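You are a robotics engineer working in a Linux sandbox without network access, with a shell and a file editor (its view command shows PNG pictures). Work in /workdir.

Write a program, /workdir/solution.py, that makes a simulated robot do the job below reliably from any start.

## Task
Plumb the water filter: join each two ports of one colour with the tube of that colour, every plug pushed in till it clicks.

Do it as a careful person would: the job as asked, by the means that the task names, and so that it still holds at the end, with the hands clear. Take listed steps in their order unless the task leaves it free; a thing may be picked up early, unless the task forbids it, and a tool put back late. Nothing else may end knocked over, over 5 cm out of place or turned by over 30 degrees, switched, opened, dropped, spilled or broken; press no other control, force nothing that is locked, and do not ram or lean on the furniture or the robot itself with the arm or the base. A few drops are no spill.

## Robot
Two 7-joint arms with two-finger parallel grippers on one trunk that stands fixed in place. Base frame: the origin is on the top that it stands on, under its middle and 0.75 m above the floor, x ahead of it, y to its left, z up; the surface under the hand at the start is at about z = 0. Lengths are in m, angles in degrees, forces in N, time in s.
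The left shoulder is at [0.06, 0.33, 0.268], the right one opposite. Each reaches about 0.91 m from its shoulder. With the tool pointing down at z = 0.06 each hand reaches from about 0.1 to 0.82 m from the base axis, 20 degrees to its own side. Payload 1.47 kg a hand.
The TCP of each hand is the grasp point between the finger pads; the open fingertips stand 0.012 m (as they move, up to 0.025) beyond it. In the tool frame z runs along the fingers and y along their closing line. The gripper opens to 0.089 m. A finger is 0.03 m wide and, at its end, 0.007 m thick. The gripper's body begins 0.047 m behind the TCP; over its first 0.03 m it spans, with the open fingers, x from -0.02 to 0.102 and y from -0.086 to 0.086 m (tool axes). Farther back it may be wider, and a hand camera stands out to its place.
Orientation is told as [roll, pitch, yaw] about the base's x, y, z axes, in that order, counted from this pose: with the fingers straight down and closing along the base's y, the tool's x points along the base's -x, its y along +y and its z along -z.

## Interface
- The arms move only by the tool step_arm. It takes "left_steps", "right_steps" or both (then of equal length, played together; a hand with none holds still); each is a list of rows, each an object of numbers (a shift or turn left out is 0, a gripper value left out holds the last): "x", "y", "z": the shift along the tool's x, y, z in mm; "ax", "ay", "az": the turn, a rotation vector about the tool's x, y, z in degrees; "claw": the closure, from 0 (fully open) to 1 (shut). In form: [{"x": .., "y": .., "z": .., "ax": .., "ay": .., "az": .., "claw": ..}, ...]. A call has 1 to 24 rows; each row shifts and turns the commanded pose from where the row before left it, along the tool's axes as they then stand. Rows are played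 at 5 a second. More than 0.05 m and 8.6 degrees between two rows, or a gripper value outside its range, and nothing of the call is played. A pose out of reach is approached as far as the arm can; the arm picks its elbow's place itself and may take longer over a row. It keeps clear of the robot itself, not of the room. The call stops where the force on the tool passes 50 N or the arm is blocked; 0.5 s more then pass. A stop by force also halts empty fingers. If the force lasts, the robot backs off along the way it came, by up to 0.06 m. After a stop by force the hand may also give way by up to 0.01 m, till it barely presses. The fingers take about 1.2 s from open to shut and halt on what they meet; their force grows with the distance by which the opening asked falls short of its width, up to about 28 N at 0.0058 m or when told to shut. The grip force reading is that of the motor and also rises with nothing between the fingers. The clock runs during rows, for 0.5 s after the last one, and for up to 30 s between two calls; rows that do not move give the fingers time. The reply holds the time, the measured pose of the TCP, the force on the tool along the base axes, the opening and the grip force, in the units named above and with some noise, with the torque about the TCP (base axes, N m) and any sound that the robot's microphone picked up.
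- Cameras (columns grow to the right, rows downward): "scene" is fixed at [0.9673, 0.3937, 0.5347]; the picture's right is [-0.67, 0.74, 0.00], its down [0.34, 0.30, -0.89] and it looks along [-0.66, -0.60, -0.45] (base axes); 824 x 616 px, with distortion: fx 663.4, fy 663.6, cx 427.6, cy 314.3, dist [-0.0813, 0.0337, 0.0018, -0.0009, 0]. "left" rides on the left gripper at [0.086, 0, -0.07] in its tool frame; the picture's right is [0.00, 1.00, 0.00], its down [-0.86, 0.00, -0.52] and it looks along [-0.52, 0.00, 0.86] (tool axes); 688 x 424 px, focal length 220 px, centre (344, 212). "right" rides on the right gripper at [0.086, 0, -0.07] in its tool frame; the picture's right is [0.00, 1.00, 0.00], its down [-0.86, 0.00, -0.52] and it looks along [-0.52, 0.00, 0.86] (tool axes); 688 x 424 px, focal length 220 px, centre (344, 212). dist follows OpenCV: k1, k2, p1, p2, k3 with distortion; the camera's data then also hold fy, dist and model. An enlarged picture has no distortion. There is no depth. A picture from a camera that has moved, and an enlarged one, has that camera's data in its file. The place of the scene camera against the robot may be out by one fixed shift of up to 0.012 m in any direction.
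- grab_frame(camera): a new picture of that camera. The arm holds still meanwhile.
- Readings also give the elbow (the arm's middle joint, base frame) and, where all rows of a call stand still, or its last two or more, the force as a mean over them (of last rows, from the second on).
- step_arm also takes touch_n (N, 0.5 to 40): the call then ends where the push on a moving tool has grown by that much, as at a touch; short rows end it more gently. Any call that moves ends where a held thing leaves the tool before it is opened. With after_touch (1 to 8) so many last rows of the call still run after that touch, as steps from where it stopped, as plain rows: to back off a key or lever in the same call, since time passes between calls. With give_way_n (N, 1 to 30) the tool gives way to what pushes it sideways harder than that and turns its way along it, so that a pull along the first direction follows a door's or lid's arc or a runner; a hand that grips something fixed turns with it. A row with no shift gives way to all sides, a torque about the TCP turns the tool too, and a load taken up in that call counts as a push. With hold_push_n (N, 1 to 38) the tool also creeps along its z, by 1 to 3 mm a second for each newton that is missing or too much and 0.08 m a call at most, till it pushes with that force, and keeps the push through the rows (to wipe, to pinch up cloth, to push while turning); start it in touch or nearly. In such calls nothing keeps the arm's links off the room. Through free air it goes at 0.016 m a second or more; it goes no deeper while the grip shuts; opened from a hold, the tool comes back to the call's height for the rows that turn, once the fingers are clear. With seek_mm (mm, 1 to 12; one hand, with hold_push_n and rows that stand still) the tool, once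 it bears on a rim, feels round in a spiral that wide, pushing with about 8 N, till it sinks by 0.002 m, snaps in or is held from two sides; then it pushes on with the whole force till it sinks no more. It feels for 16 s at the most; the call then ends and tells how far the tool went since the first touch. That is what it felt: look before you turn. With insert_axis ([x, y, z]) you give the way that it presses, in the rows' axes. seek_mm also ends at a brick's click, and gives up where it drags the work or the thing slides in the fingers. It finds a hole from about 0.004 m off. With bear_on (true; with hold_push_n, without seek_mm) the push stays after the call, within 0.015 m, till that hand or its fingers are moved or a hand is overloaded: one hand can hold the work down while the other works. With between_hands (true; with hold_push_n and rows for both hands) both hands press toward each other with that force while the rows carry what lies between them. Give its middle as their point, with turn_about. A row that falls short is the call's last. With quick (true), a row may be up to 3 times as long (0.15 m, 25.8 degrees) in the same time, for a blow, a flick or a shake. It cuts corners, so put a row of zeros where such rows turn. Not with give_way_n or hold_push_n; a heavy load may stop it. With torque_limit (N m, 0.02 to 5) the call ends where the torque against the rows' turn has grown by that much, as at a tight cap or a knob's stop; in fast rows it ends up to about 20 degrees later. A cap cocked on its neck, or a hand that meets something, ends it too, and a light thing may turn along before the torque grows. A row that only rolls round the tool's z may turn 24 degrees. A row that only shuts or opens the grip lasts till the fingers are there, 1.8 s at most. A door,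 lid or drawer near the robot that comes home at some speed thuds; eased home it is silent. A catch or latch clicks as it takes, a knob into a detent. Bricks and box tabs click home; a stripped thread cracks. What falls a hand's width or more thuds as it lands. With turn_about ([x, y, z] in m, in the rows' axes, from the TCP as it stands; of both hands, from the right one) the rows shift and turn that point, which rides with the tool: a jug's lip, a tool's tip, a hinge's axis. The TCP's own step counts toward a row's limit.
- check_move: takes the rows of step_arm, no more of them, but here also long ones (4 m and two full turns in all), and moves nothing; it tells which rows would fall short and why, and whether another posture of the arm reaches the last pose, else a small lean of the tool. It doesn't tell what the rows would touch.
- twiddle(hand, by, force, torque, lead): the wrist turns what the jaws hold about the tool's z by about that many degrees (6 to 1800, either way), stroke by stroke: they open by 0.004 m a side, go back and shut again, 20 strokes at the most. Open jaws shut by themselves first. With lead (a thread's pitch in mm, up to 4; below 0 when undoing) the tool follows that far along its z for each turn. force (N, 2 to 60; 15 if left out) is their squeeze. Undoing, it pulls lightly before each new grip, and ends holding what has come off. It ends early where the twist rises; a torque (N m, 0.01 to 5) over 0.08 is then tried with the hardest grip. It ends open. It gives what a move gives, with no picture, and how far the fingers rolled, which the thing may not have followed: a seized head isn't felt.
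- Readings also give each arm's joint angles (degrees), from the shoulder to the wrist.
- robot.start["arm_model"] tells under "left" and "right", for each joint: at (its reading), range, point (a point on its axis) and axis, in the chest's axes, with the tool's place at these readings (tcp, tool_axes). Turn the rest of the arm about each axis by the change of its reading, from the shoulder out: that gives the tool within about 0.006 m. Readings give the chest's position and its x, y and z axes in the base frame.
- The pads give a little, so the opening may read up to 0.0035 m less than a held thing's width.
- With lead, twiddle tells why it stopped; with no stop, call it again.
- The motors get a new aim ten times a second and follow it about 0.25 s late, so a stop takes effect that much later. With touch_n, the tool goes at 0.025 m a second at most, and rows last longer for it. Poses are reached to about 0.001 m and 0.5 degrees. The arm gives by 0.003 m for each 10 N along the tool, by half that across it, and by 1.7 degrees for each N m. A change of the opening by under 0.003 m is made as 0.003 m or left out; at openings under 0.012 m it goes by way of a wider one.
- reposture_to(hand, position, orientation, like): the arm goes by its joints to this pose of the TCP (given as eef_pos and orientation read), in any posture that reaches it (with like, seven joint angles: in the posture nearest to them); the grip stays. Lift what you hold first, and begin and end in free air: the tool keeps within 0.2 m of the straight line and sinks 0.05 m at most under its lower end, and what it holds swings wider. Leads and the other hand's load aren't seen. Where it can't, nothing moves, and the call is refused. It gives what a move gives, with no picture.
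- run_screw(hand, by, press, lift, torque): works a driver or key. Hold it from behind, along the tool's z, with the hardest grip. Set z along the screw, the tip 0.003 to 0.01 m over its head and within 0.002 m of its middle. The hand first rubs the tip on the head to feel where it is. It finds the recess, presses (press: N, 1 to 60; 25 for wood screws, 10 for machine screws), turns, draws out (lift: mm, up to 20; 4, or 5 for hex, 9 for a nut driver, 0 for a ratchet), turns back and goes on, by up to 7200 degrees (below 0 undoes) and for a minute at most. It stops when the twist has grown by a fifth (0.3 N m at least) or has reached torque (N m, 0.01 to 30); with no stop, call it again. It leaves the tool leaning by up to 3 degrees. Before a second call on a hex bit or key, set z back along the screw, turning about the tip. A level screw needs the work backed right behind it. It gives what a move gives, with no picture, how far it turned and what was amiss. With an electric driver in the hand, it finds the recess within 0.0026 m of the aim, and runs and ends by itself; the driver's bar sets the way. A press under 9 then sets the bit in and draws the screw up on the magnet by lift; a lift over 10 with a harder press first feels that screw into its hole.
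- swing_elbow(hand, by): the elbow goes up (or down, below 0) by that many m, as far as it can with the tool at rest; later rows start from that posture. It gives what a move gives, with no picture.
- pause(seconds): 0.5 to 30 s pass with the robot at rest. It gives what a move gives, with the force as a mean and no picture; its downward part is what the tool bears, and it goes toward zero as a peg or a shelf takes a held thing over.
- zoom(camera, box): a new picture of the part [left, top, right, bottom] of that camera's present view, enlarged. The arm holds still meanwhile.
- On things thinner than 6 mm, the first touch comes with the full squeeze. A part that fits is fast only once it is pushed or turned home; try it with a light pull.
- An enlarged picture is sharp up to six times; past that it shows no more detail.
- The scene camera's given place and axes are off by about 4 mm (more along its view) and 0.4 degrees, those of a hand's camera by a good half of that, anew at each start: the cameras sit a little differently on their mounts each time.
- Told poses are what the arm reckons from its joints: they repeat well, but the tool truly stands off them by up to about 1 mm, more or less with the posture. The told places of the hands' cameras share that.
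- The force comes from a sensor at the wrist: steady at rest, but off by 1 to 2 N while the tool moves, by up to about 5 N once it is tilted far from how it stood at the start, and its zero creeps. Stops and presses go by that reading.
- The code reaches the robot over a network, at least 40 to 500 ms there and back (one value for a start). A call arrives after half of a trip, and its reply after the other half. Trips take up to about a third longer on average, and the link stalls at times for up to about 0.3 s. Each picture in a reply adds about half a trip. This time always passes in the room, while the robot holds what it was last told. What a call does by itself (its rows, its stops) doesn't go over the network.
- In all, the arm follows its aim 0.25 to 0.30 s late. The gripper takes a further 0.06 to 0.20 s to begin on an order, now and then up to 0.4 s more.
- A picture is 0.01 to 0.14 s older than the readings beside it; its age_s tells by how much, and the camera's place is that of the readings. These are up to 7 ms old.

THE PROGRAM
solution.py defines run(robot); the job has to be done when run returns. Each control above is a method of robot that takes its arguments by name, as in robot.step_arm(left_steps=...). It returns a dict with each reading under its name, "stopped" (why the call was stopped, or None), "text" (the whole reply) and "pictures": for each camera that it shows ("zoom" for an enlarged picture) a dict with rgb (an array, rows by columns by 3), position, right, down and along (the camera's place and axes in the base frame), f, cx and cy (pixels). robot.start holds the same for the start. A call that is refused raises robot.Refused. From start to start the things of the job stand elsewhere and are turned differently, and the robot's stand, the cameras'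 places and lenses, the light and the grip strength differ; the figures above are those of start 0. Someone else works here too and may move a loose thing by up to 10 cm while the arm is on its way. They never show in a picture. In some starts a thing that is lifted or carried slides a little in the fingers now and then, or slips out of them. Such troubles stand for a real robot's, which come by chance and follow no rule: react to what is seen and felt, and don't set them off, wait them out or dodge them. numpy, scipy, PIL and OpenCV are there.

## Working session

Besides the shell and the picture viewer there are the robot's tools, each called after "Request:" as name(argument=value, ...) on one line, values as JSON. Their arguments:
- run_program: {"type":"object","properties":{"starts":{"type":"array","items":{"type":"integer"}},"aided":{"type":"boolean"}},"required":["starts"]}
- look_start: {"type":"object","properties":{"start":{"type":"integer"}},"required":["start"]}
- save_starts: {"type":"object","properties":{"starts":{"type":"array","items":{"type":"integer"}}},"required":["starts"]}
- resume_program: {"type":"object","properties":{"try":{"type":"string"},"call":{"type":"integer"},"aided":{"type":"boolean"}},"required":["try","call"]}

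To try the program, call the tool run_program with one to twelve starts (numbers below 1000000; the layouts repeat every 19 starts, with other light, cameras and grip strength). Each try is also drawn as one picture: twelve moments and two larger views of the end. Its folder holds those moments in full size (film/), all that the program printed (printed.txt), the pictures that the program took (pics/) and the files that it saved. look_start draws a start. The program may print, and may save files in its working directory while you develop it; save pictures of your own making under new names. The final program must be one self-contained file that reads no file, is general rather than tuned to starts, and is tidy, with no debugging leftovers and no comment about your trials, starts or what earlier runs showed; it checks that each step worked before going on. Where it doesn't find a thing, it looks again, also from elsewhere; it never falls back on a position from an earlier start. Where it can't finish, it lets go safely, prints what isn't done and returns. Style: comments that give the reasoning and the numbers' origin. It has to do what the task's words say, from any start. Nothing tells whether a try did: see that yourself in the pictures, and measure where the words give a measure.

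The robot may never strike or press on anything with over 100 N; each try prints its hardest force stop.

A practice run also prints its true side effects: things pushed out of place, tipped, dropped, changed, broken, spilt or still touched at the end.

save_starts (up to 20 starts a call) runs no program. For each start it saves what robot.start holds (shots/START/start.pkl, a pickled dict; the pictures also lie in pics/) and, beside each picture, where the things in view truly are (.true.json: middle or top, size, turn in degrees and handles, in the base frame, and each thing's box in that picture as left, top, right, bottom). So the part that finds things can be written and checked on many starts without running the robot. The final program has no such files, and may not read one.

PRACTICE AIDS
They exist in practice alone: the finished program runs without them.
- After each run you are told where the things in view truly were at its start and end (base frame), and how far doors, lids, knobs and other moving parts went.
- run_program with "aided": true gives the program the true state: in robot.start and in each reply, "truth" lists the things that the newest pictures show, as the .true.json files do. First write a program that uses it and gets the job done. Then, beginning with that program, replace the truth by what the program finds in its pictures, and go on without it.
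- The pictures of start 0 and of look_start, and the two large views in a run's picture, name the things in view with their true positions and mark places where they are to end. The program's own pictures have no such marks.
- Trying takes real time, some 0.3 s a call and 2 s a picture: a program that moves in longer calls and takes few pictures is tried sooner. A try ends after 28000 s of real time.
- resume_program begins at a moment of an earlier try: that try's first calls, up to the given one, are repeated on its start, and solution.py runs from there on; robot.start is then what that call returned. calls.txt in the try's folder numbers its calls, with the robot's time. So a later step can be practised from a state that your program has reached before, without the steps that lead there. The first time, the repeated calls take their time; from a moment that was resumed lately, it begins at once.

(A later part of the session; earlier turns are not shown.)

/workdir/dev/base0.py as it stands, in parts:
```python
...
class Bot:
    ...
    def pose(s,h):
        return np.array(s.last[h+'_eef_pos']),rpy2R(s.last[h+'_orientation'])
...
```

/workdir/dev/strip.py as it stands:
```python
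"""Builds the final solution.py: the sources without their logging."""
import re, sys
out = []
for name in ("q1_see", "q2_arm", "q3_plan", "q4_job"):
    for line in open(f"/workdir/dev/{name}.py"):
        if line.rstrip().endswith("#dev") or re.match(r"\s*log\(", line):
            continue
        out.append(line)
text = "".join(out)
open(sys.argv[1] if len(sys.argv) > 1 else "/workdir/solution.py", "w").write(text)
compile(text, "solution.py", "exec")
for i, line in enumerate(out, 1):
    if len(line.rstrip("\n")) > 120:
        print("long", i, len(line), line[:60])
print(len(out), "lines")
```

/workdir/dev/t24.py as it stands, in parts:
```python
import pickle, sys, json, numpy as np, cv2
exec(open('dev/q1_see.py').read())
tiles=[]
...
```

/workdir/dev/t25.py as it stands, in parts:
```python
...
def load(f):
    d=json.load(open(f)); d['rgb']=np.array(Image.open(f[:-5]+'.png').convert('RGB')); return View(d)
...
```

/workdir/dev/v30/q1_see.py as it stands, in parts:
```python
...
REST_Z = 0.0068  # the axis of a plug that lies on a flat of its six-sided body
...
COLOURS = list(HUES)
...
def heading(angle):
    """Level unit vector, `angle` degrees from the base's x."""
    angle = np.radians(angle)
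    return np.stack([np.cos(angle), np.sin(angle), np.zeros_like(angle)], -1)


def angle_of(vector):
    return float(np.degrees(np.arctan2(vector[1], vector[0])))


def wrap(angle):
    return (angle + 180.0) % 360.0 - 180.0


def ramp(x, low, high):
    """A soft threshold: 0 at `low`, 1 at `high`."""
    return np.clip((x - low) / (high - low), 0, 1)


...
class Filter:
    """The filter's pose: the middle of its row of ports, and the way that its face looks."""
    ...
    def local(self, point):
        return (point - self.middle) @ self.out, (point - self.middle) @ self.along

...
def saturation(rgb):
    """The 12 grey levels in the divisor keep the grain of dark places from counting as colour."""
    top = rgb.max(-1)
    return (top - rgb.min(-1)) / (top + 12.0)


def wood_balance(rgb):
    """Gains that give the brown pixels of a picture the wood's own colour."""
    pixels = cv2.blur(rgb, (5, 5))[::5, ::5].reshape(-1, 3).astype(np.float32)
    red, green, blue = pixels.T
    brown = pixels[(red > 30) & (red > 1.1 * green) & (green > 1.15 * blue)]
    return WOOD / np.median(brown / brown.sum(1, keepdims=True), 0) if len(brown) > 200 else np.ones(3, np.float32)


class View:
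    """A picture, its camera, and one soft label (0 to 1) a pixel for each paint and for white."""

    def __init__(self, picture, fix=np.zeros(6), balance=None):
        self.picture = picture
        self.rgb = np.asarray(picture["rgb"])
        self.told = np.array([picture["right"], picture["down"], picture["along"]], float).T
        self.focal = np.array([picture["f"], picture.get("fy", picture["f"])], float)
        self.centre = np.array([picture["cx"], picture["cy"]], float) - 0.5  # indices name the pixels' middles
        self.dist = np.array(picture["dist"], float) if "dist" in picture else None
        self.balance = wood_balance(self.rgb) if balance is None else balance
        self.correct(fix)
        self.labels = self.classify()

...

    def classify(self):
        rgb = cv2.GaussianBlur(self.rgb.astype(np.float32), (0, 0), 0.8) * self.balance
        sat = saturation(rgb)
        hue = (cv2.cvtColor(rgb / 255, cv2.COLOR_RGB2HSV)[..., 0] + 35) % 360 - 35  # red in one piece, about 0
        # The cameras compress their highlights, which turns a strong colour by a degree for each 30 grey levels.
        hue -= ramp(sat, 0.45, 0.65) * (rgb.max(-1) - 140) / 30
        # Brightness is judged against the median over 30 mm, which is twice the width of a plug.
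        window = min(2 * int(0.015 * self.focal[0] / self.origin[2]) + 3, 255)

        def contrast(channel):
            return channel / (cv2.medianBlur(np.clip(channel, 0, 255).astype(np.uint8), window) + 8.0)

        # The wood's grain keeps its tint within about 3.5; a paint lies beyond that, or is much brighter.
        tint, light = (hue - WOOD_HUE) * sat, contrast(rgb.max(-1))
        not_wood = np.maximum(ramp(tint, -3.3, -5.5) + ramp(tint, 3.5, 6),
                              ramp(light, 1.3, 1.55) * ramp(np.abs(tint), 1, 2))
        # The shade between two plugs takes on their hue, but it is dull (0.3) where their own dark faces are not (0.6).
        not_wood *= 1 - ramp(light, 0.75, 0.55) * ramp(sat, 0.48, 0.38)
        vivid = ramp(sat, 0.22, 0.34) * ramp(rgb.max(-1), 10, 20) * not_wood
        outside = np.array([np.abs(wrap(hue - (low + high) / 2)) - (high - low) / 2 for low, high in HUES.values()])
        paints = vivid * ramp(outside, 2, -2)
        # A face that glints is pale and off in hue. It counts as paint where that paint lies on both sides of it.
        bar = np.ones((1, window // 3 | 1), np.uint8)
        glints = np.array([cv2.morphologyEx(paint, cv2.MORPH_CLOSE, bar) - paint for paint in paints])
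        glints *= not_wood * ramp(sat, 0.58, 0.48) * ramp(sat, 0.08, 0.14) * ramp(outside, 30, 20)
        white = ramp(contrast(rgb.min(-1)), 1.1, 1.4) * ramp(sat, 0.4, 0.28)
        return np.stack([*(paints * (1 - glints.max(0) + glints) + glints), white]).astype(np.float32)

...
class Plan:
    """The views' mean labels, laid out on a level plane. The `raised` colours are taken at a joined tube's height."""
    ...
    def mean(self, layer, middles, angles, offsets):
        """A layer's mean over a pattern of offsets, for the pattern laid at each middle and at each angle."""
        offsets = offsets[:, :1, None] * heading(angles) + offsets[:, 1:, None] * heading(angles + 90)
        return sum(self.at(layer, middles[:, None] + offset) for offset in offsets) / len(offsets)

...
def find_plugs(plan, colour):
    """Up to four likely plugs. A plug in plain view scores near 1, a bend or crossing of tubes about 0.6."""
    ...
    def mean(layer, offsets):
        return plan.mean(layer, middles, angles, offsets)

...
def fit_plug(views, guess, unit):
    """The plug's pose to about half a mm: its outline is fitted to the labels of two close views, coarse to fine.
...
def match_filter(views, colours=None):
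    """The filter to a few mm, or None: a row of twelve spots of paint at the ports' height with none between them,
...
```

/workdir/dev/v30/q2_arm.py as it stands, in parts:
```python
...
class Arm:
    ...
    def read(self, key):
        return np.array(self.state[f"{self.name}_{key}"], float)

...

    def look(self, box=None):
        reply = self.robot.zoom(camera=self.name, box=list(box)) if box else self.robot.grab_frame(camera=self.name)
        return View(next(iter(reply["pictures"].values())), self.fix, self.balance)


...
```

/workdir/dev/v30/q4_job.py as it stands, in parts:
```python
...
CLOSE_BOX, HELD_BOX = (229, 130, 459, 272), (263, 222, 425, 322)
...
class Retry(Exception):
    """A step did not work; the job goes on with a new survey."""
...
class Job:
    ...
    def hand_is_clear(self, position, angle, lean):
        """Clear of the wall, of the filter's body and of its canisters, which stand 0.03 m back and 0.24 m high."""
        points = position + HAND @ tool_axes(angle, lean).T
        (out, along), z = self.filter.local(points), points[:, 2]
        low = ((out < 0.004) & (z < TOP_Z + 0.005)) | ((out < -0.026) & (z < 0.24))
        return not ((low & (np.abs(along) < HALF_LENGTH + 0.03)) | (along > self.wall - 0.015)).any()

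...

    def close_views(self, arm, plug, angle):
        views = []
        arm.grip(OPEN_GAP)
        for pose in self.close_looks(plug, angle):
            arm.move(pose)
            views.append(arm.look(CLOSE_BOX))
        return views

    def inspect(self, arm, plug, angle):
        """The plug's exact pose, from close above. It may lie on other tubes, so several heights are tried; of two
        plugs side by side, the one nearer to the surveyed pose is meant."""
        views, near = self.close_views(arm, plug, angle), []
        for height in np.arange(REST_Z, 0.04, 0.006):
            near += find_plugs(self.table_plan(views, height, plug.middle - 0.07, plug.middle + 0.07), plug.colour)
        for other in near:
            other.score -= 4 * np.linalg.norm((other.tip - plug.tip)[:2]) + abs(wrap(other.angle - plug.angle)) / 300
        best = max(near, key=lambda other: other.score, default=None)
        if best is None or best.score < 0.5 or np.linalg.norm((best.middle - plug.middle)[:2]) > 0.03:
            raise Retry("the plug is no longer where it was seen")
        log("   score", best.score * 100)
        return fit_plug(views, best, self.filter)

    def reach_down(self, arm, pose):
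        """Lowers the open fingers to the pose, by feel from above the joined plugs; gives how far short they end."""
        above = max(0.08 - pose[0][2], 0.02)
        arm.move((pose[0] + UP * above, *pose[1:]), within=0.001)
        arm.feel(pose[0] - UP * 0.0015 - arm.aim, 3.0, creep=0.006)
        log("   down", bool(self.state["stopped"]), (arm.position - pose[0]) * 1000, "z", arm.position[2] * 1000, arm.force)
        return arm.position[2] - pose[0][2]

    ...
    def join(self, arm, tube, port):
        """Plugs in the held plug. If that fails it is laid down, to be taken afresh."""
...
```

```bash
cd /workdir; python3 - <<'E'
p='dev/q1_see.py'; s=open(p).read()
old=s[s.index("    def classify(self):"):s.index("        # Brightness is judged against")]
new='''    def classify(self, level):
        rgb = cv2.GaussianBlur(self.rgb.astype(np.float32), (0, 0), 0.8) * self.balance
        # The cameras compress their highlights, which turns a strong colour by a degree for each 30 grey levels.
        turn = (rgb.max(-1) - 140) / 30
        rgb *= max(level / (np.median(rgb.max(-1)) + 1), 1)
        sat = saturation(rgb)
        hue = (cv2.cvtColor(rgb / 255, cv2.COLOR_RGB2HSV)[..., 0] + 35) % 360 - 35  # red in one piece, about 0
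        hue -= ramp(sat, 0.45, 0.65) * turn
'''
s=s.replace(old,new)
s=s.replace('''    """A picture, its camera, and one soft label (0 to 1) a pixel for each paint and for white."""

    def __init__(self, picture, fix=np.zeros(6), balance=None):''','''    """A picture, its camera, and one soft label (0 to 1) a pixel for each paint and for white.
    For the labels, a picture whose median is darker than `level` is first brightened to that."""

    def __init__(self, picture, fix=np.zeros(6), balance=None, level=0):''')
s=s.replace("self.labels = self.classify()","self.labels = self.classify(level)")
open(p,'w').write(s)
E
cat > dev/t29.py <<'E'
import sys, json, glob, os, numpy as np
from PIL import Image
from multiprocessing import Pool
exec(open('dev/q1_see.py').read())
def pic(f):
    d=json.load(open(f)); d['rgb']=np.array(Image.open(f[:-5]+'.png').convert('RGB')); return d
num=lambda f:int(os.path.basename(f).split('_')[0])
def one(a):
    run,pair,wide,ux=a
    ps=[pic(f) for f in pair]; med=min(np.median(p['rgb'].max(-1)) for p in ps)
    if med>LIM: return None
    unit=Filter(*ux)
    left=np.array(ps[0]['right']); ang=angle_of(-left)-90
    mid=(np.array(ps[0]['position'])+ps[1]['position'])/2
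    at=mid*[1,1,0]-heading(ang)*(0.012+0.086*np.cos(np.radians(8))+0.07*np.sin(np.radians(8)))
    out=[]
    bal=wood_balance(pic(wide[0 if ps[0]['_l'] else 1])['rgb']) if '_l' in ps[0] else wood_balance(pic(wide)['rgb'])
    for level in (0,60,80):
        views=[View(p,np.zeros(6),bal,level) for p in ps]; near=[]
        for h in np.arange(REST_Z,0.03,0.006):
            plan=Plan(views,h,at-0.05,at+0.05); plan.layers[:,unit.local(plan.points)[0]<0.003]=0
            for c in range(6): near+=find_plugs(plan,c)
        for o in near: o.score-=4*np.linalg.norm((o.middle-at)[:2])+abs(wrap(o.angle-ang))/300
        b=max(near,key=lambda o:o.score,default=None)
        if b is None: out.append('none'); continue
        f=fit_plug(views,b,unit)
        out.append(f"{COLOURS[b.colour][0]} q{b.score:.2f} {np.round((f.middle-at)*1000,1).tolist()} a{wrap(f.angle-ang):.0f} p{f.pitch:.0f} d{np.linalg.norm((f.middle-b.middle)[:2])*1000:.1f}")
    return f"{run[9:]} {num(pair[0])} med{med:.0f} "+' | '.join(out)
LIM=52
if __name__=='__main__':
    jobs=[]
    for run in sorted(glob.glob('runs/030_*')+glob.glob('runs/028_*')+glob.glob('runs/029_*')):
        fs=sorted(glob.glob(run+'/pics/*_zoom.json'),key=num); J={f:json.load(open(f)) for f in fs}
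        wides=[f for f in fs if int(J[f]['f'])==337]; cl=[f for f in fs if int(J[f]['f'])==656]
        u=match_filter([View(pic(w)) for w in wides[:2]])
        for a,b in zip(cl[::2],cl[1::2]):
            jobs.append((run,(a,b),wides[0 if J[a]['position'][1]>u.middle[1]-0.09 else 1],(*u.middle[:2],u.angle)))
    with Pool(2) as p:
        for r in p.imap(one,jobs):
            if r: print(r,flush=True)
E
OMP_NUM_THREADS=1 timeout 560 python3 dev/t29.py
```

```text
start104 723 med50 g q0.92 [-0.1, -2.8, 11.0] a-1 p4 d2.1 | g q0.94 [-0.2, -2.8, 10.7] a-1 p3 d2.0 | g q0.96 [-0.2, -2.7, 10.5] a-1 p1 d2.0
start104 919 med52 y q0.90 [0.2, -2.1, 11.9] a-1 p12 d4.2 | y q0.90 [0.3, -2.1, 11.9] a-1 p12 d4.3 | y q0.90 [0.4, -2.1, 12.0] a-1 p11 d4.4
start105 244 med49 p q0.94 [-0.1, -0.9, 9.1] a2 p1 d1.1 | p q0.95 [-0.1, -0.9, 9.1] a2 p0 d4.9 | p q0.95 [-0.0, -0.8, 9.0] a2 p-0 d4.9
start105 357 med52 b q0.93 [-1.0, -0.7, 8.0] a-2 p1 d1.2 | b q0.95 [-0.8, -0.6, 8.2] a-2 p1 d3.2 | b q0.95 [-0.7, -0.6, 8.2] a-2 p0 d3.3
start112 92 med38 p q0.95 [0.0, 0.6, 7.1] a2 p0 d4.3 | p q0.96 [0.2, 0.6, 7.1] a2 p-0 d4.4 | p q0.96 [0.2, 0.6, 7.2] a2 p-0 d4.5
start112 117 med42 p q0.96 [1.8, -1.4, 7.2] a-2 p0 d4.1 | p q0.97 [1.8, -1.4, 7.2] a-2 p0 d4.1 | p q0.97 [1.9, -1.4, 7.3] a-2 p-0 d4.2
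start112 178 med50 p q0.96 [0.8, 0.6, 7.2] a-1 p-0 d2.9 | p q0.96 [0.8, 0.6, 7.1] a-1 p-0 d2.9 | p q0.97 [0.8, 0.6, 7.1] a-1 p-1 d2.9
start114 535 med48 b q0.95 [1.4, 0.1, 6.1] a-3 p1 d1.4 | b q0.96 [1.4, 0.2, 5.9] a-3 p0 d1.4 | b q0.94 [1.4, 0.3, 5.9] a-3 p0 d1.4
start114 590 med46 b q0.90 [-1.5, 1.8, 6.6] a-2 p3 d0.6 | b q0.92 [-1.5, 2.0, 6.5] a-2 p1 d0.5 | b q0.92 [-1.5, 2.0, 6.4] a-2 p0 d0.5
start116 150 med52 p q0.97 [5.0, -1.5, 8.8] a-1 p0 d3.3 | p q0.97 [5.0, -1.5, 8.7] a-1 p0 d3.3 | p q0.97 [5.0, -1.5, 8.8] a-1 p-0 d3.4
start118 52 med48 p q0.97 [1.1, -3.0, 10.4] a-1 p0 d5.2 | p q0.97 [1.4, -3.0, 10.6] a-1 p-0 d5.5 | p q0.97 [1.6, -3.0, 10.8] a-1 p-0 d5.7
start118 119 med42 p q0.96 [-0.4, -3.4, 11.4] a2 p1 d2.1 | p q0.96 [-0.3, -3.4, 11.5] a2 p0 d2.2 | p q0.97 [-0.2, -3.4, 11.5] a2 p-0 d2.3
start118 207 med51 b q0.96 [0.4, -4.9, 12.1] a3 p1 d2.6 | b q0.96 [0.5, -4.9, 12.1] a3 p1 d2.7 | b q0.95 [0.5, -4.9, 12.1] a3 p0 d7.2
start118 254 med47 b q0.96 [-0.3, -2.5, 12.3] a-2 p-0 d1.7 | b q0.96 [-0.3, -2.5, 12.3] a-2 p-0 d1.8 | b q0.96 [-0.3, -2.4, 12.2] a-2 p-0 d1.7
start118 549 med42 g q0.78 [-4.8, -3.4, 11.5] a-2 p15 d1.0 | g q0.89 [-2.8, -3.6, 13.7] a-2 p1 d1.2 | g q0.91 [-2.2, -3.6, 13.5] a-2 p-1 d1.9
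start118 579 med33 g q0.61 [-19.0, -1.8, 32.2] a0 p-41 d17.1 | g q0.81 [-9.3, -3.1, 12.8] a-0 p6 d7.3 | g q0.90 [-2.0, -3.4, 11.5] a-1 p7 d0.6
start118 622 med51 none | none | none
start120 212 med45 p q0.95 [2.8, -1.2, 6.6] a2 p0 d3.0 | p q0.95 [2.8, -1.1, 6.4] a2 p0 d3.0 | p q0.95 [2.8, -1.0, 6.3] a2 p-0 d2.9
start120 341 med48 b q0.98 [2.8, 0.1, 7.0] a-2 p0 d3.4 | b q0.98 [2.9, 0.1, 7.1] a-2 p0 d3.4 | b q0.98 [3.0, 0.1, 7.2] a-2 p0 d3.5
start120 578 med46 g q0.87 [-0.6, 2.0, 7.6] a-1 p7 d2.6 | g q0.90 [-0.7, 2.1, 7.3] a-1 p5 d2.7 | g q0.93 [-0.8, 2.3, 6.7] a-0 p1 d2.8
start121 500 med49 g q0.90 [1.6, -2.4, 12.4] a2 p5 d1.7 | g q0.92 [1.6, -2.3, 12.4] a2 p3 d1.6 | g q0.94 [1.5, -2.1, 11.9] a3 p1 d1.5
```

```bash
cd /workdir; python3 - <<'E'
p='dev/q2_arm.py'; s=open(p).read()
s=s.replace("def look(self, box=None):","def look(self, box=None, level=0):")
s=s.replace("self.fix, self.balance)\n","self.fix, self.balance, level)\n")
open(p,'w').write(s)
p='dev/q4_job.py'; s=open(p).read()
s=s.replace('''    def close_views(self, arm, plug, angle):
        views = []
''','''    def close_views(self, arm, plug, angle):
        """In the shade of hand and filter a plug's sides are too dark to count as paint, so these views are
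        brightened to the 90 grey levels that the lit bench has."""
        views = []
''')
s=s.replace("views.append(arm.look(CLOSE_BOX))","views.append(arm.look(CLOSE_BOX, level=90))")
s=s.replace('''        return fit_plug(views, best, self.filter)
''','''        seen = fit_plug(views, best, self.filter)
        if np.linalg.norm((seen.middle - best.middle)[:2]) > 0.012:  # a step of 6 mm in height accounts for 7 mm
            raise Retry("the plug is not seen clearly")
        return seen
''')
s=s.replace('''        above = max(0.08 - pose[0][2], 0.02)
''','''        if not self.hand_is_clear(pose[0] + self.filter.out * 0.004, *pose[1:]):  # without the planning's margin
            raise Retry("there is no room for the hand")
        above = max(0.08 - pose[0][2], 0.02)
''')
open(p,'w').write(s)
E
diff dev/v30/q2_arm.py dev/q2_arm.py; diff dev/v30/q4_job.py dev/q4_job.py
sed -e 's/for level in (0,60,80)/for level in (0,90)/; s/^LIM=52/LIM=66/' dev/t29.py > dev/t30.py; OMP_NUM_THREADS=1 timeout 570 python3 dev/t30.py > /tmp/t30.txt; wc -l /tmp/t30.txt; python3 - <<'E'
import re,numpy as np
R=[]
for l in open('/tmp/t30.txt'):
    m=re.findall(r'(\w) q(\S+) \[(.*?)\] a(\S+) p(\S+) d(\S+)',l)
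    if len(m)<2: print(l.strip()); continue
    a,b=[np.array([float(x[1]),*map(float,x[2].split(',')),*map(float,x[3:])]) for x in m]
    R.append((a,b))
    if m[0][0]!=m[1][0] or np.abs(a-b)[1:4].max()>1.2 or b[0]<a[0]-0.025 or b[6]>8 or abs(b[5])>abs(a[5])+2: print(l.strip())
R=np.array(R); print('score',R[:,:,0].mean(0),'|pitch|',np.abs(R[:,:,5]).mean(0),'dmax',R[:,:,6].max(0))
E
```

```text
131c131
<     def look(self, box=None):
---
>     def look(self, box=None, level=0):
133c133
<         return View(next(iter(reply["pictures"].values())), self.fix, self.balance)
---
>         return View(next(iter(reply["pictures"].values())), self.fix, self.balance, level)
392a393,394
>         """In the shade of hand and filter a plug's sides are too dark to count as paint, so these views are
>         brightened to the 90 grey levels that the lit bench has."""
397c399
<             views.append(arm.look(CLOSE_BOX))
---
>             views.append(arm.look(CLOSE_BOX, level=90))
412c414,417
<         return fit_plug(views, best, self.filter)
---
>         seen = fit_plug(views, best, self.filter)
>         if np.linalg.norm((seen.middle - best.middle)[:2]) > 0.012:  # a step of 6 mm in height accounts for 7 mm
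>             raise Retry("the plug is not seen clearly")
>         return seen
415a421,422
>         if not self.hand_is_clear(pose[0] + self.filter.out * 0.004, *pose[1:]):  # without the planning's margin
>             raise Retry("there is no room for the hand")
115 /tmp/t30.txt
start118 549 med42 g q0.78 [-4.8, -3.4, 11.5] a-2 p15 d1.0 | g q0.92 [-1.9, -3.6, 13.4] a-2 p-1 d2.2
start118 579 med33 g q0.61 [-19.0, -1.8, 32.2] a0 p-41 d17.1 | g q0.92 [-0.9, -3.5, 11.5] a-1 p2 d1.2
start118 597 med59 none | g q0.43 [-34.4, 13.5, 15.9] a5 p-9 d18.0
start118 622 med51 none | none
start118 723 med61 o q0.50 [5.3, -2.8, 9.3] a-5 p1 d11.3 | o q0.50 [5.5, -2.8, 9.2] a-5 p1 d11.2
start118 816 med55 none | none
score [0.93607143 0.94419643] |pitch| [1.98214286 1.26785714] dmax [17.1 11.2]
```

```bash
cd /workdir; python3 dev/strip.py; python3 dev/lint.py solution.py; cp solution.py dev/final_031.py; mkdir -p dev/v31; cp dev/q[1-4]_*.py dev/v31/; diff dev/final_030.py solution.py; python3 dev/t26.py solution.py | tail -12
```

```text
1627 lines
unused ['__init__', 'run']
unused local obstacles {'self'}
unused local stem_pose {'self'}
unused local close_looks {'self'}
attr? seen values 496
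146c146,147
<     """A picture, its camera, and one soft label (0 to 1) a pixel for each paint and for white."""
---
>     """A picture, its camera, and one soft label (0 to 1) a pixel for each paint and for white.
>     For the labels, a picture whose median is darker than `level` is first brightened to that."""
148c149
<     def __init__(self, picture, fix=np.zeros(6), balance=None):
---
>     def __init__(self, picture, fix=np.zeros(6), balance=None, level=0):
157c158
<         self.labels = self.classify()
---
>         self.labels = self.classify(level)
164c165
<     def classify(self):
---
>     def classify(self, level):
165a167,169
>         # The cameras compress their highlights, which turns a strong colour by a degree for each 30 grey levels.
>         turn = (rgb.max(-1) - 140) / 30
>         rgb *= max(level / (np.median(rgb.max(-1)) + 1), 1)
168,169c172
<         # The cameras compress their highlights, which turns a strong colour by a degree for each 30 grey levels.
<         hue -= ramp(sat, 0.45, 0.65) * (rgb.max(-1) - 140) / 30
---
>         hue -= ramp(sat, 0.45, 0.65) * turn
638c641
<     def look(self, box=None):
---
>     def look(self, box=None, level=0):
640c643
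<         return View(next(iter(reply["pictures"].values())), self.fix, self.balance)
---
>         return View(next(iter(reply["pictures"].values())), self.fix, self.balance, level)
1188a1192,1193
>         """In the shade of hand and filter a plug's sides are too dark to count as paint, so these views are
>         brightened to the 90 grey levels that the lit bench has."""
1193c1198
<             views.append(arm.look(CLOSE_BOX))
---
>             views.append(arm.look(CLOSE_BOX, level=90))
1207c1212,1215
<         return fit_plug(views, best, self.filter)
---
>         seen = fit_plug(views, best, self.filter)
>         if np.linalg.norm((seen.middle - best.middle)[:2]) > 0.012:  # a step of 6 mm in height accounts for 7 mm
>             raise Retry("the plug is not seen clearly")
>         return seen
1210a1219,1220
>         if not self.hand_is_clear(pose[0] + self.filter.out * 0.004, *pose[1:]):  # without the planning's margin
>             raise Retry("there is no room for the hand")
['000_left.png', '000_right.png', '000_scene.png', '001_scene.png', '004_zoom.png', '005_zoom.png', '007_left.png', '010_left.png', '012_left.png', '015_left.png', '018_right.png', '021_right.png', '023_right.png', '026_right.png', '031_zoom.png', '032_zoom.png']
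[7, 10, 12, 15] [ 0.2809  0.0868  0.1594  0.0416 -0.0028 -0.0023  0.0026  0.0036 -0.0025
  0.0008]
survey [(array([ 0.0294, -0.0735]), np.float64(-5.0), 0.93)]
  guess [ 0.0314 -0.0755] 0.0128 -5.0 0.78
  fit [ 0.0301 -0.0751] 0.0083 -7.7 9.7
  pose [ 0.0346 -0.0757] 0.0276 [-5.7 -1. ] True
survey [(array([ 0.0304, -0.0815]), np.float64(-5.0), 0.91)]
  guess [ 0.0304 -0.0855] 0.0128 0.0 0.57
Traceback (most recent call last):
  File "/workdir/dev/t26.py", line 34, in <module>
    seen=job.inspect(None,plug,plug.angle); fit_plug=f0
  File "<string>", line 1214, in inspect
Retry: the plug is not seen clearly
```

Request:
run_program(starts=[118,124,125,126,127,128,129,130,131,132,133,134])

```text
start 118: the program ran to its end; ended at 1239 s after 744 calls; force stops 0; side effects: none; picture: runs/031_start118/film.png
truly, at the start (base frame, m): green tube middle [0.527, -0.286, 0.005]; green plug middle [0.415, -0.279, 0.007], turned 71.0 degrees; green plug middle [0.44, -0.219, 0.007], turned 69.0 degrees; red tube middle [0.436, -0.215, 0.004]; red plug middle [0.328, -0.235, 0.007], turned 84.0 degrees; red plug middle [0.333, -0.175, 0.007], turned 84.0 degrees; orange tube middle [0.426, -0.104, 0.004]; orange plug middle [0.32, -0.134, 0.007], turned 90.0 degrees; orange plug middle [0.32, -0.074, 0.007], turned 90.0 degrees; blue tube middle [0.439, 0.004, 0.004]; blue plug middle [0.331, 0.026, 0.007], turned 63.0 degrees; blue plug middle [0.359, 0.079, 0.007], turned 63.0 degrees; yellow tube middle [0.489, 0.172, 0.004]; yellow plug middle [0.38, 0.184, 0.007], turned 68.0 degrees; yellow plug middle [0.402, 0.24, 0.007], turned 68.0 degrees; purple tube middle [0.455, 0.298, 0.004]
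truly, at the end (base frame, m): green tube middle [0.375, 0.058, 0.033]; green plug middle [0.288, -0.057, 0.042], turned 92.0 degrees; green plug middle [0.287, 0.174, 0.042], turned 88.0 degrees; red tube middle [0.385, 0.146, 0.03]; red plug middle [0.287, 0.058, 0.042], turned 91.0 degrees; red plug middle [0.287, 0.232, 0.042], turned 88.0 degrees; orange tube middle [0.375, -0.115, 0.034]; orange plug middle [0.288, -0.231, 0.042], turned 93.0 degrees; orange plug middle [0.288, -0.001, 0.042], turned 88.0 degrees; blue tube middle [0.375, 0.232, 0.032]; blue plug middle [0.287, 0.117, 0.042], turned 92.0 degrees; blue plug middle [0.287, 0.347, 0.042], turned 88.0 degrees; yellow tube middle [0.393, -0.146, 0.035]; yellow plug middle [0.288, -0.174, 0.042], turned 90.0 degrees; yellow plug middle [0.288, -0.116, 0.042], turned 90.0 degrees; purple tube middle [0.389, 0.346, 0.025]
All 12 plugs are in.

start 124: the program ran to its end; ended at 1315 s after 719 calls; force stops 0; side effects: none; picture: runs/031_start124/film.png
truly, at the start (base frame, m): green tube middle [0.446, -0.388, 0.004]; green plug middle [0.336, -0.397, 0.007], turned 79.0 degrees; green plug middle [0.347, -0.338, 0.007], turned 79.0 degrees; red tube middle [0.554, -0.252, 0.004]; red plug middle [0.445, -0.238, 0.007], turned 67.0 degrees; red plug middle [0.468, -0.183, 0.007], turned 67.0 degrees; orange tube middle [0.467, -0.111, 0.004]; orange plug middle [0.364, -0.149, 0.007], turned 95.0 degrees; orange plug middle [0.359, -0.089, 0.007], turned 95.0 degrees; blue tube middle [0.496, -0.006, 0.004]; blue plug middle [0.391, -0.037, 0.007], turned 89.0 degrees; blue plug middle [0.389, 0.027, 0.007], turned 89.0 degrees; yellow tube middle [0.428, -0.023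, 0.01]; yellow plug middle [0.327, -0.01, 0.009], turned -85.0 degrees; yellow plug middle [0.333, 0.016, 0.008], turned -125.0 degrees; purple tube middle [0.529, 0.29, 0.004]
truly, at the end (base frame, m): green tube middle [0.382, -0.087, 0.033]; green plug middle [0.297, -0.204, 0.042], turned 94.0 degrees; green plug middle [0.292, 0.026, 0.042], turned 89.0 degrees; red tube middle [0.39, 0.001, 0.03]; red plug middle [0.294, -0.088, 0.042], turned 92.0 degrees; red plug middle [0.29, 0.085, 0.042], turned 90.0 degrees; orange tube middle [0.385, -0.261, 0.035]; orange plug middle [0.3, -0.378, 0.042], turned 93.0 degrees; orange plug middle [0.295, -0.147, 0.042], turned 89.0 degrees; blue tube middle [0.378, 0.087, 0.032]; blue plug middle [0.293, -0.03, 0.042], turned 94.0 degrees; blue plug middle [0.288, 0.2, 0.042], turned 89.0 degrees; yellow tube middle [0.404, -0.289, 0.038]; yellow plug middle [0.298, -0.263, 0.042], turned -89.0 degrees; yellow plug middle [0.299, -0.321, 0.042], turned -89.0 degrees; purple tube middle [0.39, 0.202, 0.025]
Setback at 1065 s: a finger came down on something
Setback at 1095 s: a finger came down on something
All 12 plugs are in.

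start 125: the program ran to its end; ended at 1181 s after 727 calls; force stops 0; side effects: none; picture: runs/031_start125/film.png
truly, at the start (base frame, m): green tube middle [0.606, -0.344, 0.005]; green plug middle [0.505, -0.397, 0.007], turned 101.0 degrees; green plug middle [0.497, -0.314, 0.007], turned 92.0 degrees; red tube middle [0.552, -0.27, 0.007]; red plug middle [0.45, -0.238, 0.007], turned 54.0 degrees; red plug middle [0.476, -0.186, 0.007], turned 57.0 degrees; orange tube middle [0.566, -0.113, 0.004]; orange plug middle [0.456, -0.117, 0.007], turned 76.0 degrees; orange plug middle [0.47, -0.059, 0.007], turned 76.0 degrees; blue tube middle [0.481, -0.007, 0.004]; blue plug middle [0.371, -0.019, 0.007], turned 80.0 degrees; blue plug middle [0.381, 0.04, 0.007], turned 80.0 degrees; yellow tube middle [0.555, 0.118, 0.004]; yellow plug middle [0.452, 0.081, 0.007], turned 94.0 degrees; yellow plug middle [0.447, 0.141, 0.007], turned 94.0 degrees; purple tube middle [0.535, 0.259, 0.004]
truly, at the end (base frame, m): green tube middle [0.411, -0.105, 0.031]; green plug middle [0.319, -0.216, 0.042], turned 90.0 degrees; green plug middle [0.328, 0.014, 0.042], turned 85.0 degrees; red tube middle [0.425, -0.019, 0.029]; red plug middle [0.323, -0.101, 0.042], turned 89.0 degrees; red plug middle [0.331, 0.073, 0.042], turned 87.0 degrees; orange tube middle [0.403, -0.279, 0.028]; orange plug middle [0.311, -0.39, 0.042], turned 90.0 degrees; orange plug middle [0.321, -0.16, 0.042], turned 85.0 degrees; blue tube middle [0.418, 0.069, 0.034]; blue plug middle [0.326, -0.043, 0.042], turned 89.0 degrees; blue plug middle [0.336, 0.188, 0.042], turned 86.0 degrees; yellow tube middle [0.42, -0.308, 0.031]; yellow plug middle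 [0.314, -0.333, 0.042], turned 88.0 degrees; yellow plug middle [0.316, -0.275, 0.042], turned 88.0 degrees; purple tube middle [0.439, 0.183, 0.033]
All 12 plugs are in.

start 126: the program ran to its end; ended at 1126 s after 695 calls; force stops 0; side effects: none; picture: runs/031_start126/film.png
truly, at the start (base frame, m): green tube middle [0.467, -0.39, 0.004]; green plug middle [0.358, -0.376, 0.007], turned 66.0 degrees; green plug middle [0.382, -0.32, 0.007], turned 66.0 degrees; red tube middle [0.535, -0.112, 0.004]; red plug middle [0.428, -0.14, 0.007], turned 89.0 degrees; red plug middle [0.429, -0.08, 0.007], turned 89.0 degrees; orange tube middle [0.464, -0.105, 0.013]; orange plug middle [0.36, -0.137, 0.007], turned 89.0 degrees; orange plug middle [0.361, -0.077, 0.007], turned 91.0 degrees; blue tube middle [0.487, 0.079, 0.004]; blue plug middle [0.382, 0.046, 0.007], turned 92.0 degrees; blue plug middle [0.38, 0.106, 0.007], turned 92.0 degrees; yellow tube middle [0.479, 0.18, 0.004]; yellow plug middle [0.373, 0.151, 0.007], turned 89.0 degrees; yellow plug middle [0.373, 0.211, 0.007], turned 89.0 degrees; purple tube middle [0.578, 0.262, 0.003]
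truly, at the end (base frame, m): green tube middle [0.399, 0.02, 0.033]; green plug middle [0.307, -0.093, 0.042], turned 90.0 degrees; green plug middle [0.314, 0.138, 0.042], turned 86.0 degrees; red tube middle [0.411, 0.108, 0.03]; red plug middle [0.311, 0.023, 0.042], turned 89.0 degrees; red plug middle [0.316, 0.196, 0.042], turned 87.0 degrees; orange tube middle [0.39, -0.154, 0.037]; orange plug middle [0.302, -0.266, 0.042], turned 91.0 degrees; orange plug middle [0.309, -0.036, 0.042], turned 86.0 degrees; blue tube middle [0.404, 0.194, 0.032]; blue plug middle [0.313, 0.081, 0.042], turned 90.0 degrees; blue plug middle [0.32, 0.312, 0.042], turned 86.0 degrees; yellow tube middle [0.41, -0.185, 0.04]; yellow plug middle [0.303, -0.209, 0.042], turned 88.0 degrees; yellow plug middle [0.305, -0.151, 0.042], turned 88.0 degrees; purple tube middle [0.422, 0.308, 0.025]
All 12 plugs are in.

start 127: the program ran to its end; ended at 1258 s after 749 calls; force stops 0; side effects: none; picture: runs/031_start127/film.png
truly, at the start (base frame, m): green tube middle [0.48, -0.246, 0.004]; green plug middle [0.378, -0.287, 0.007], turned 96.0 degrees; green plug middle [0.371, -0.228, 0.007], turned 96.0 degrees; red tube middle [0.488, -0.064, 0.004]; red plug middle [0.386, -0.106, 0.007], turned 96.0 degrees; red plug middle [0.379, -0.046, 0.007], turned 97.0 degrees; orange tube middle [0.501, 0.103, 0.007]; orange plug middle [0.437, 0.016, 0.007], turned 127.0 degrees; orange plug middle [0.404, 0.054, 0.007], turned 132.0 degrees; blue tube middle [0.494, 0.131, 0.005]; blue plug middle [0.388, 0.142, 0.007], turned 69.0 degrees; blue plug middle [0.397, 0.178, 0.007], turned 79.0 degrees; yellow tube middle [0.475, 0.322, 0.004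]; yellow plug middle [0.374, 0.28, 0.007], turned 96.0 degrees; yellow plug middle [0.367, 0.34, 0.007], turned 97.0 degrees; purple tube middle [0.443, 0.424, 0.004]
truly, at the end (base frame, m): green tube middle [0.368, 0.033, 0.03]; green plug middle [0.278, -0.08, 0.042], turned 91.0 degrees; green plug middle [0.283, 0.151, 0.042], turned 87.0 degrees; red tube middle [0.378, 0.12, 0.024]; red plug middle [0.281, 0.036, 0.042], turned 91.0 degrees; red plug middle [0.284, 0.209, 0.042], turned 88.0 degrees; orange tube middle [0.365, -0.14, 0.033]; orange plug middle [0.275, -0.254, 0.042], turned 91.0 degrees; orange plug middle [0.279, -0.023, 0.042], turned 87.0 degrees; blue tube middle [0.371, 0.208, 0.034]; blue plug middle [0.282, 0.094, 0.042], turned 91.0 degrees; blue plug middle [0.286, 0.325, 0.042], turned 87.0 degrees; yellow tube middle [0.382, -0.17, 0.034]; yellow plug middle [0.277, -0.197, 0.042], turned 89.0 degrees; yellow plug middle [0.277, -0.138, 0.042], turned 89.0 degrees; purple tube middle [0.389, 0.322, 0.033]
Setback at 836 s: the plug has slid in the fingers
All 12 plugs are in.

start 128: the program ran to its end; ended at 1222 s after 694 calls; force stops 0; side effects: none; picture: runs/031_start128/film.png
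truly, at the start (base frame, m): green tube middle [0.547, -0.215, 0.004]; green plug middle [0.446, -0.259, 0.007], turned 98.0 degrees; green plug middle [0.438, -0.199, 0.007], turned 98.0 degrees; red tube middle [0.532, -0.082, 0.004]; red plug middle [0.431, -0.128, 0.007], turned 99.0 degrees; red plug middle [0.422, -0.068, 0.007], turned 99.0 degrees; orange tube middle [0.484, 0.033, 0.004]; orange plug middle [0.376, 0.012, 0.007], turned 85.0 degrees; orange plug middle [0.381, 0.071, 0.007], turned 86.0 degrees; blue tube middle [0.523, 0.189, 0.005]; blue plug middle [0.417, 0.212, 0.007], turned -88.0 degrees; blue plug middle [0.417, 0.172, 0.007], turned -97.0 degrees; yellow tube middle [0.471, 0.321, 0.004]; yellow plug middle [0.396, 0.24, 0.007], turned 122.0 degrees; yellow plug middle [0.365, 0.292, 0.007], turned 122.0 degrees; purple tube middle [0.461, 0.476, 0.004]
truly, at the end (base frame, m): green tube middle [0.419, 0.035, 0.034]; green plug middle [0.331, -0.081, 0.042], turned 92.0 degrees; green plug middle [0.331, 0.15, 0.042], turned 88.0 degrees; red tube middle [0.429, 0.122, 0.031]; red plug middle [0.331, 0.035, 0.042], turned 91.0 degrees; red plug middle [0.331, 0.208, 0.042], turned 88.0 degrees; orange tube middle [0.418, -0.139, 0.033]; orange plug middle [0.331, -0.255, 0.042], turned 92.0 degrees; orange plug middle [0.331, -0.024, 0.042], turned 88.0 degrees; blue tube middle [0.417, 0.209, 0.033]; blue plug middle [0.331, 0.324, 0.042], turned -92.0 degrees; blue plug middle [0.331, 0.093, 0.042], turned -88.0 degrees; yellow tube middle [0.436, -0.17, 0.034]; yellow plug middle [0.331, -0.198, 0.042], turned 90.0 degrees; yellow plug middle [0.331, -0.14, 0.042], turned 90.0 degrees; purple tube middle [0.433, 0.324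, 0.027]
All 12 plugs are in.

start 129: the program ran to its end; ended at 1291 s after 713 calls; force stops 0; side effects: none; picture: runs/031_start129/film.png
truly, at the start (base frame, m): green tube middle [0.462, -0.434, 0.004]; green plug middle [0.352, -0.439, 0.007], turned 77.0 degrees; green plug middle [0.366, -0.38, 0.007], turned 77.0 degrees; red tube middle [0.437, -0.28, 0.004]; red plug middle [0.332, -0.313, 0.007], turned 92.0 degrees; red plug middle [0.33, -0.253, 0.007], turned 92.0 degrees; orange tube middle [0.511, -0.186, 0.004]; orange plug middle [0.404, -0.209, 0.007], turned 87.0 degrees; orange plug middle [0.408, -0.149, 0.007], turned 87.0 degrees; blue tube middle [0.472, -0.008, 0.004]; blue plug middle [0.39, -0.082, 0.007], turned 116.0 degrees; blue plug middle [0.363, -0.028, 0.007], turned 116.0 degrees; yellow tube middle [0.479, 0.1, 0.006]; yellow plug middle [0.384, 0.074, 0.007], turned 101.0 degrees; yellow plug middle [0.373, 0.132, 0.007], turned 100.0 degrees; purple tube middle [0.586, 0.115, 0.005]
truly, at the end (base frame, m): green tube middle [0.365, -0.147, 0.03]; green plug middle [0.286, -0.267, 0.042], turned 96.0 degrees; green plug middle [0.27, -0.037, 0.042], turned 92.0 degrees; red tube middle [0.368, -0.059, 0.024]; red plug middle [0.278, -0.152, 0.042], turned 95.0 degrees; red plug middle [0.266, 0.021, 0.042], turned 93.0 degrees; orange tube middle [0.377, -0.32, 0.033]; orange plug middle [0.298, -0.441, 0.042], turned 96.0 degrees; orange plug middle [0.282, -0.211, 0.042], turned 92.0 degrees; blue tube middle [0.353, 0.027, 0.034]; blue plug middle [0.274, -0.094, 0.042], turned 96.0 degrees; blue plug middle [0.258, 0.136, 0.042], turned 91.0 degrees; yellow tube middle [0.391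, -0.369, 0.037]; yellow plug middle [0.293, -0.384, 0.042], turned 94.0 degrees; yellow plug middle [0.289, -0.326, 0.042], turned 94.0 degrees; purple tube middle [0.361, 0.143, 0.033]
All 12 plugs are in.

start 130: the program ran to its end; ended at 1371 s after 784 calls; force stops 0; side effects: none; picture: runs/031_start130/film.png
truly, at the start (base frame, m): green tube middle [0.512, -0.237, 0.006]; green plug middle [0.414, -0.284, 0.007], turned 99.0 degrees; green plug middle [0.402, -0.23, 0.007], turned 101.0 degrees; red tube middle [0.573, -0.203, 0.005]; red plug middle [0.47, -0.165, 0.007], turned 54.0 degrees; red plug middle [0.506, -0.113, 0.007], turned 52.0 degrees; orange tube middle [0.512, -0.005, 0.006]; orange plug middle [0.423, -0.064, 0.007], turned 108.0 degrees; orange plug middle [0.406, -0.026, 0.007], turned 116.0 degrees; blue tube middle [0.55, 0.022, 0.005]; blue plug middle [0.442, 0.049, 0.007], turned 60.0 degrees; blue plug middle [0.476, 0.104, 0.007], turned 59.0 degrees; yellow tube middle [0.504, 0.269, 0.004]; yellow plug middle [0.403, 0.22, 0.007], turned 102.0 degrees; yellow plug middle [0.399, 0.278, 0.007], turned 104.0 degrees; purple tube middle [0.594, 0.335, 0.006]
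truly, at the end (base frame, m): green tube middle [0.411, 0.069, 0.031]; green plug middle [0.332, -0.052, 0.042], turned 97.0 degrees; green plug middle [0.314, 0.178, 0.042], turned 92.0 degrees; red tube middle [0.413, 0.156, 0.03]; red plug middle [0.323, 0.063, 0.042], turned 96.0 degrees; red plug middle [0.309, 0.236, 0.042], turned 93.0 degrees; orange tube middle [0.423, -0.104, 0.029]; orange plug middle [0.346, -0.226, 0.042], turned 97.0 degrees; orange plug middle [0.328, 0.004, 0.042], turned 92.0 degrees; blue tube middle [0.396, 0.243, 0.034]; blue plug middle [0.318, 0.121, 0.042], turned 96.0 degrees; blue plug middle [0.3, 0.351, 0.042], turned 93.0 degrees; yellow tube middle [0.444, -0.132, 0.03]; yellow plug middle [0.341, -0.169, 0.042], turned 95.0 degrees; yellow plug middle [0.337, -0.111, 0.042], turned 95.0 degrees; purple tube middle [0.403, 0.359, 0.033]
Setback at 1114 s: a finger came down on something
All 12 plugs are in.

start 131: the program ran to its end; ended at 1250 s after 719 calls; force stops 0; side effects: none; picture: runs/031_start131/film.png
truly, at the start (base frame, m): green tube middle [0.572, -0.33, 0.004]; green plug middle [0.462, -0.316, 0.007], turned 67.0 degrees; green plug middle [0.486, -0.261, 0.007], turned 67.0 degrees; red tube middle [0.512, -0.149, 0.004]; red plug middle [0.409, -0.189, 0.007], turned 96.0 degrees; red plug middle [0.403, -0.129, 0.007], turned 96.0 degrees; orange tube middle [0.486, -0.002, 0.004]; orange plug middle [0.407, -0.078, 0.007], turned 119.0 degrees; orange plug middle [0.385, -0.035, 0.007], turned 125.0 degrees; blue tube middle [0.509, 0.09, 0.005]; blue plug middle [0.417, 0.14, 0.008], turned -102.0 degrees; blue plug middle [0.403, 0.114, 0.008], turned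 -117.0 degrees; yellow tube middle [0.5, 0.207, 0.004]; yellow plug middle [0.404, 0.155, 0.007], turned 103.0 degrees; yellow plug middle [0.39, 0.213, 0.007], turned 103.0 degrees; purple tube middle [0.518, 0.389, 0.004]
truly, at the end (base frame, m): green tube middle [0.399, 0.027, 0.034]; green plug middle [0.303, -0.083, 0.042], turned 88.0 degrees; green plug middle [0.319, 0.148, 0.042], turned 84.0 degrees; red tube middle [0.415, 0.113, 0.031]; red plug middle [0.311, 0.033, 0.042], turned 87.0 degrees; red plug middle [0.323, 0.206, 0.042], turned 85.0 degrees; orange tube middle [0.386, -0.147, 0.033]; orange plug middle [0.291, -0.256, 0.042], turned 89.0 degrees; orange plug middle [0.307, -0.026, 0.042], turned 84.0 degrees; blue tube middle [0.41, 0.2, 0.033]; blue plug middle [0.332, 0.321, 0.042], turned -96.0 degrees; blue plug middle [0.315, 0.091, 0.042], turned -92.0 degrees; yellow tube middle [0.402, -0.179, 0.034]; yellow plug middle [0.295, -0.199, 0.042], turned 86.0 degrees; yellow plug middle [0.299, -0.141, 0.042], turned 86.0 degrees; purple tube middle [0.434, 0.313, 0.027]
Setback at 427 s: stopped in row 6 (left hand): the held thing left the tool; the commanded pose is now the measured one
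All 12 plugs are in.

start 132: the program ran to its end; ended at 1042 s after 691 calls; force stops 0; side effects: none; picture: runs/031_start132/film.png
truly, at the start (base frame, m): green tube middle [0.56, -0.256, 0.004]; green plug middle [0.462, -0.308, 0.007], turned 102.0 degrees; green plug middle [0.45, -0.249, 0.007], turned 102.0 degrees; red tube middle [0.479, -0.129, 0.004]; red plug middle [0.394, -0.199, 0.007], turned 114.0 degrees; red plug middle [0.37, -0.145, 0.007], turned 114.0 degrees; orange tube middle [0.503, -0.061, 0.014]; orange plug middle [0.404, -0.072, 0.01], turned -69.0 degrees; orange plug middle [0.4, -0.048, 0.008], turned -112.0 degrees; blue tube middle [0.44, -0.012, 0.008]; blue plug middle [0.345, 0.045, 0.007], turned 42.0 degrees; blue plug middle [0.396, 0.092, 0.007], turned 39.0 degrees; yellow tube middle [0.503, 0.193, 0.004]; yellow plug middle [0.402, 0.148, 0.007], turned 98.0 degrees; yellow plug middle [0.394, 0.208, 0.007], turned 98.0 degrees; purple tube middle [0.478, 0.41, 0.004]
truly, at the end (base frame, m): green tube middle [0.384, -0.029, 0.035]; green plug middle [0.298, -0.147, 0.042], turned 93.0 degrees; green plug middle [0.293, 0.084, 0.042], turned 89.0 degrees; red tube middle [0.391, 0.059, 0.031]; red plug middle [0.295, -0.031, 0.042], turned 93.0 degrees; red plug middle [0.291, 0.142, 0.042], turned 90.0 degrees; orange tube middle [0.387, -0.203, 0.035]; orange plug middle [0.297, -0.09, 0.042], turned -91.0 degrees; orange plug middle [0.303, -0.321, 0.042], turned -87.0 degrees; blue tube middle [0.379, 0.144, 0.032]; blue plug middle [0.294, 0.027, 0.042], turned 94.0 degrees; blue plug middle [0.288, 0.258, 0.042], turned 89.0 degrees; yellow tube middle [0.406, -0.232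, 0.036]; yellow plug middle [0.301, -0.263, 0.042], turned 91.0 degrees; yellow plug middle [0.3, -0.205, 0.042], turned 91.0 degrees; purple tube middle [0.39, 0.26, 0.026]
All 12 plugs are in.

start 133: the program ran to its end; ended at 1203 s after 720 calls; force stops 0; side effects: none; picture: runs/031_start133/film.png
truly, at the start (base frame, m): green tube middle [0.634, -0.363, 0.003]; green plug middle [0.533, -0.409, 0.007], turned 99.0 degrees; green plug middle [0.524, -0.35, 0.007], turned 99.0 degrees; red tube middle [0.48, -0.38, 0.01]; red plug middle [0.383, -0.431, 0.007], turned 102.0 degrees; red plug middle [0.371, -0.372, 0.007], turned 102.0 degrees; orange tube middle [0.577, -0.219, 0.005]; orange plug middle [0.466, -0.215, 0.007], turned -75.0 degrees; orange plug middle [0.485, -0.284, 0.007], turned -71.0 degrees; blue tube middle [0.522, -0.081, 0.004]; blue plug middle [0.412, -0.067, 0.007], turned 66.0 degrees; blue plug middle [0.436, -0.011, 0.007], turned 67.0 degrees; yellow tube middle [0.579, 0.036, 0.004]; yellow plug middle [0.474, 0.014, 0.008], turned -63.0 degrees; yellow plug middle [0.488, -0.02, 0.009], turned -74.0 degrees; purple tube middle [0.5, 0.149, 0.004]
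truly, at the end (base frame, m): green tube middle [0.41, -0.211, 0.035]; green plug middle [0.326, -0.328, 0.042], turned 94.0 degrees; green plug middle [0.318, -0.098, 0.042], turned 90.0 degrees; red tube middle [0.417, -0.123, 0.033]; red plug middle [0.322, -0.212, 0.042], turned 94.0 degrees; red plug middle [0.315, -0.039, 0.042], turned 91.0 degrees; orange tube middle [0.416, -0.384, 0.036]; orange plug middle [0.324, -0.271, 0.042], turned -90.0 degrees; orange plug middle [0.333, -0.502, 0.042], turned -85.0 degrees; blue tube middle [0.403, -0.036, 0.035]; blue plug middle [0.32, -0.154, 0.042], turned 94.0 degrees; blue plug middle [0.311, 0.076, 0.042], turned 90.0 degrees; yellow tube middle [0.433, -0.412, 0.028]; yellow plug middle [0.328, -0.387, 0.042], turned -88.0 degrees; yellow plug middle [0.33, -0.445, 0.042], turned -88.0 degrees; purple tube middle [0.415, 0.079, 0.034]
Setback at 626 s: stopped in row 6 (right hand): the held thing left the tool; the commanded pose is now the measured one
All 12 plugs are in.

start 134: the program ran to its end; ended at 1157 s after 708 calls; force stops 0; side effects: none; picture: runs/031_start134/film.png
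truly, at the start (base frame, m): green tube middle [0.472, -0.36, 0.004]; green plug middle [0.362, -0.374, 0.007], turned 81.0 degrees; green plug middle [0.371, -0.314, 0.007], turned 81.0 degrees; red tube middle [0.473, -0.252, 0.004]; red plug middle [0.365, -0.233, 0.007], turned 64.0 degrees; red plug middle [0.391, -0.179, 0.007], turned 64.0 degrees; orange tube middle [0.52, -0.061, 0.006]; orange plug middle [0.409, -0.061, 0.007], turned 76.0 degrees; orange plug middle [0.427, -0.006, 0.007], turned 76.0 degrees; blue tube middle [0.455, -0.018, 0.004]; blue plug middle [0.347, -0.039, 0.007], turned 85.0 degrees; blue plug middle [0.352, 0.021, 0.007], turned 85.0 degrees; yellow tube middle [0.502, 0.224, 0.009]; yellow plug middle [0.47, 0.118, 0.008], turned 150.0 degrees; yellow plug middle [0.423, 0.15, 0.007], turned 150.0 degrees; purple tube middle [0.484, 0.242, 0.006]
truly, at the end (base frame, m): green tube middle [0.396, 0.019, 0.033]; green plug middle [0.306, -0.095, 0.042], turned 91.0 degrees; green plug middle [0.31, 0.136, 0.042], turned 87.0 degrees; red tube middle [0.407, 0.106, 0.03]; red plug middle [0.308, 0.02, 0.042], turned 90.0 degrees; red plug middle [0.311, 0.194, 0.042], turned 87.0 degrees; orange tube middle [0.393, -0.156, 0.033]; orange plug middle [0.303, -0.269, 0.042], turned 91.0 degrees; orange plug middle [0.308, -0.039, 0.042], turned 86.0 degrees; blue tube middle [0.398, 0.192, 0.032]; blue plug middle [0.309, 0.079, 0.042], turned 91.0 degrees; blue plug middle [0.313, 0.309, 0.042], turned 87.0 degrees; yellow tube middle [0.41, -0.186, 0.034]; yellow plug middle [0.304, -0.212, 0.042], turned 89.0 degrees; yellow plug middle [0.305, -0.154, 0.042], turned 89.0 degrees; purple tube middle [0.415, 0.307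, 0.025]
Setback at 531 s: the tube slipped from the fingers
All 12 plugs are in.
```

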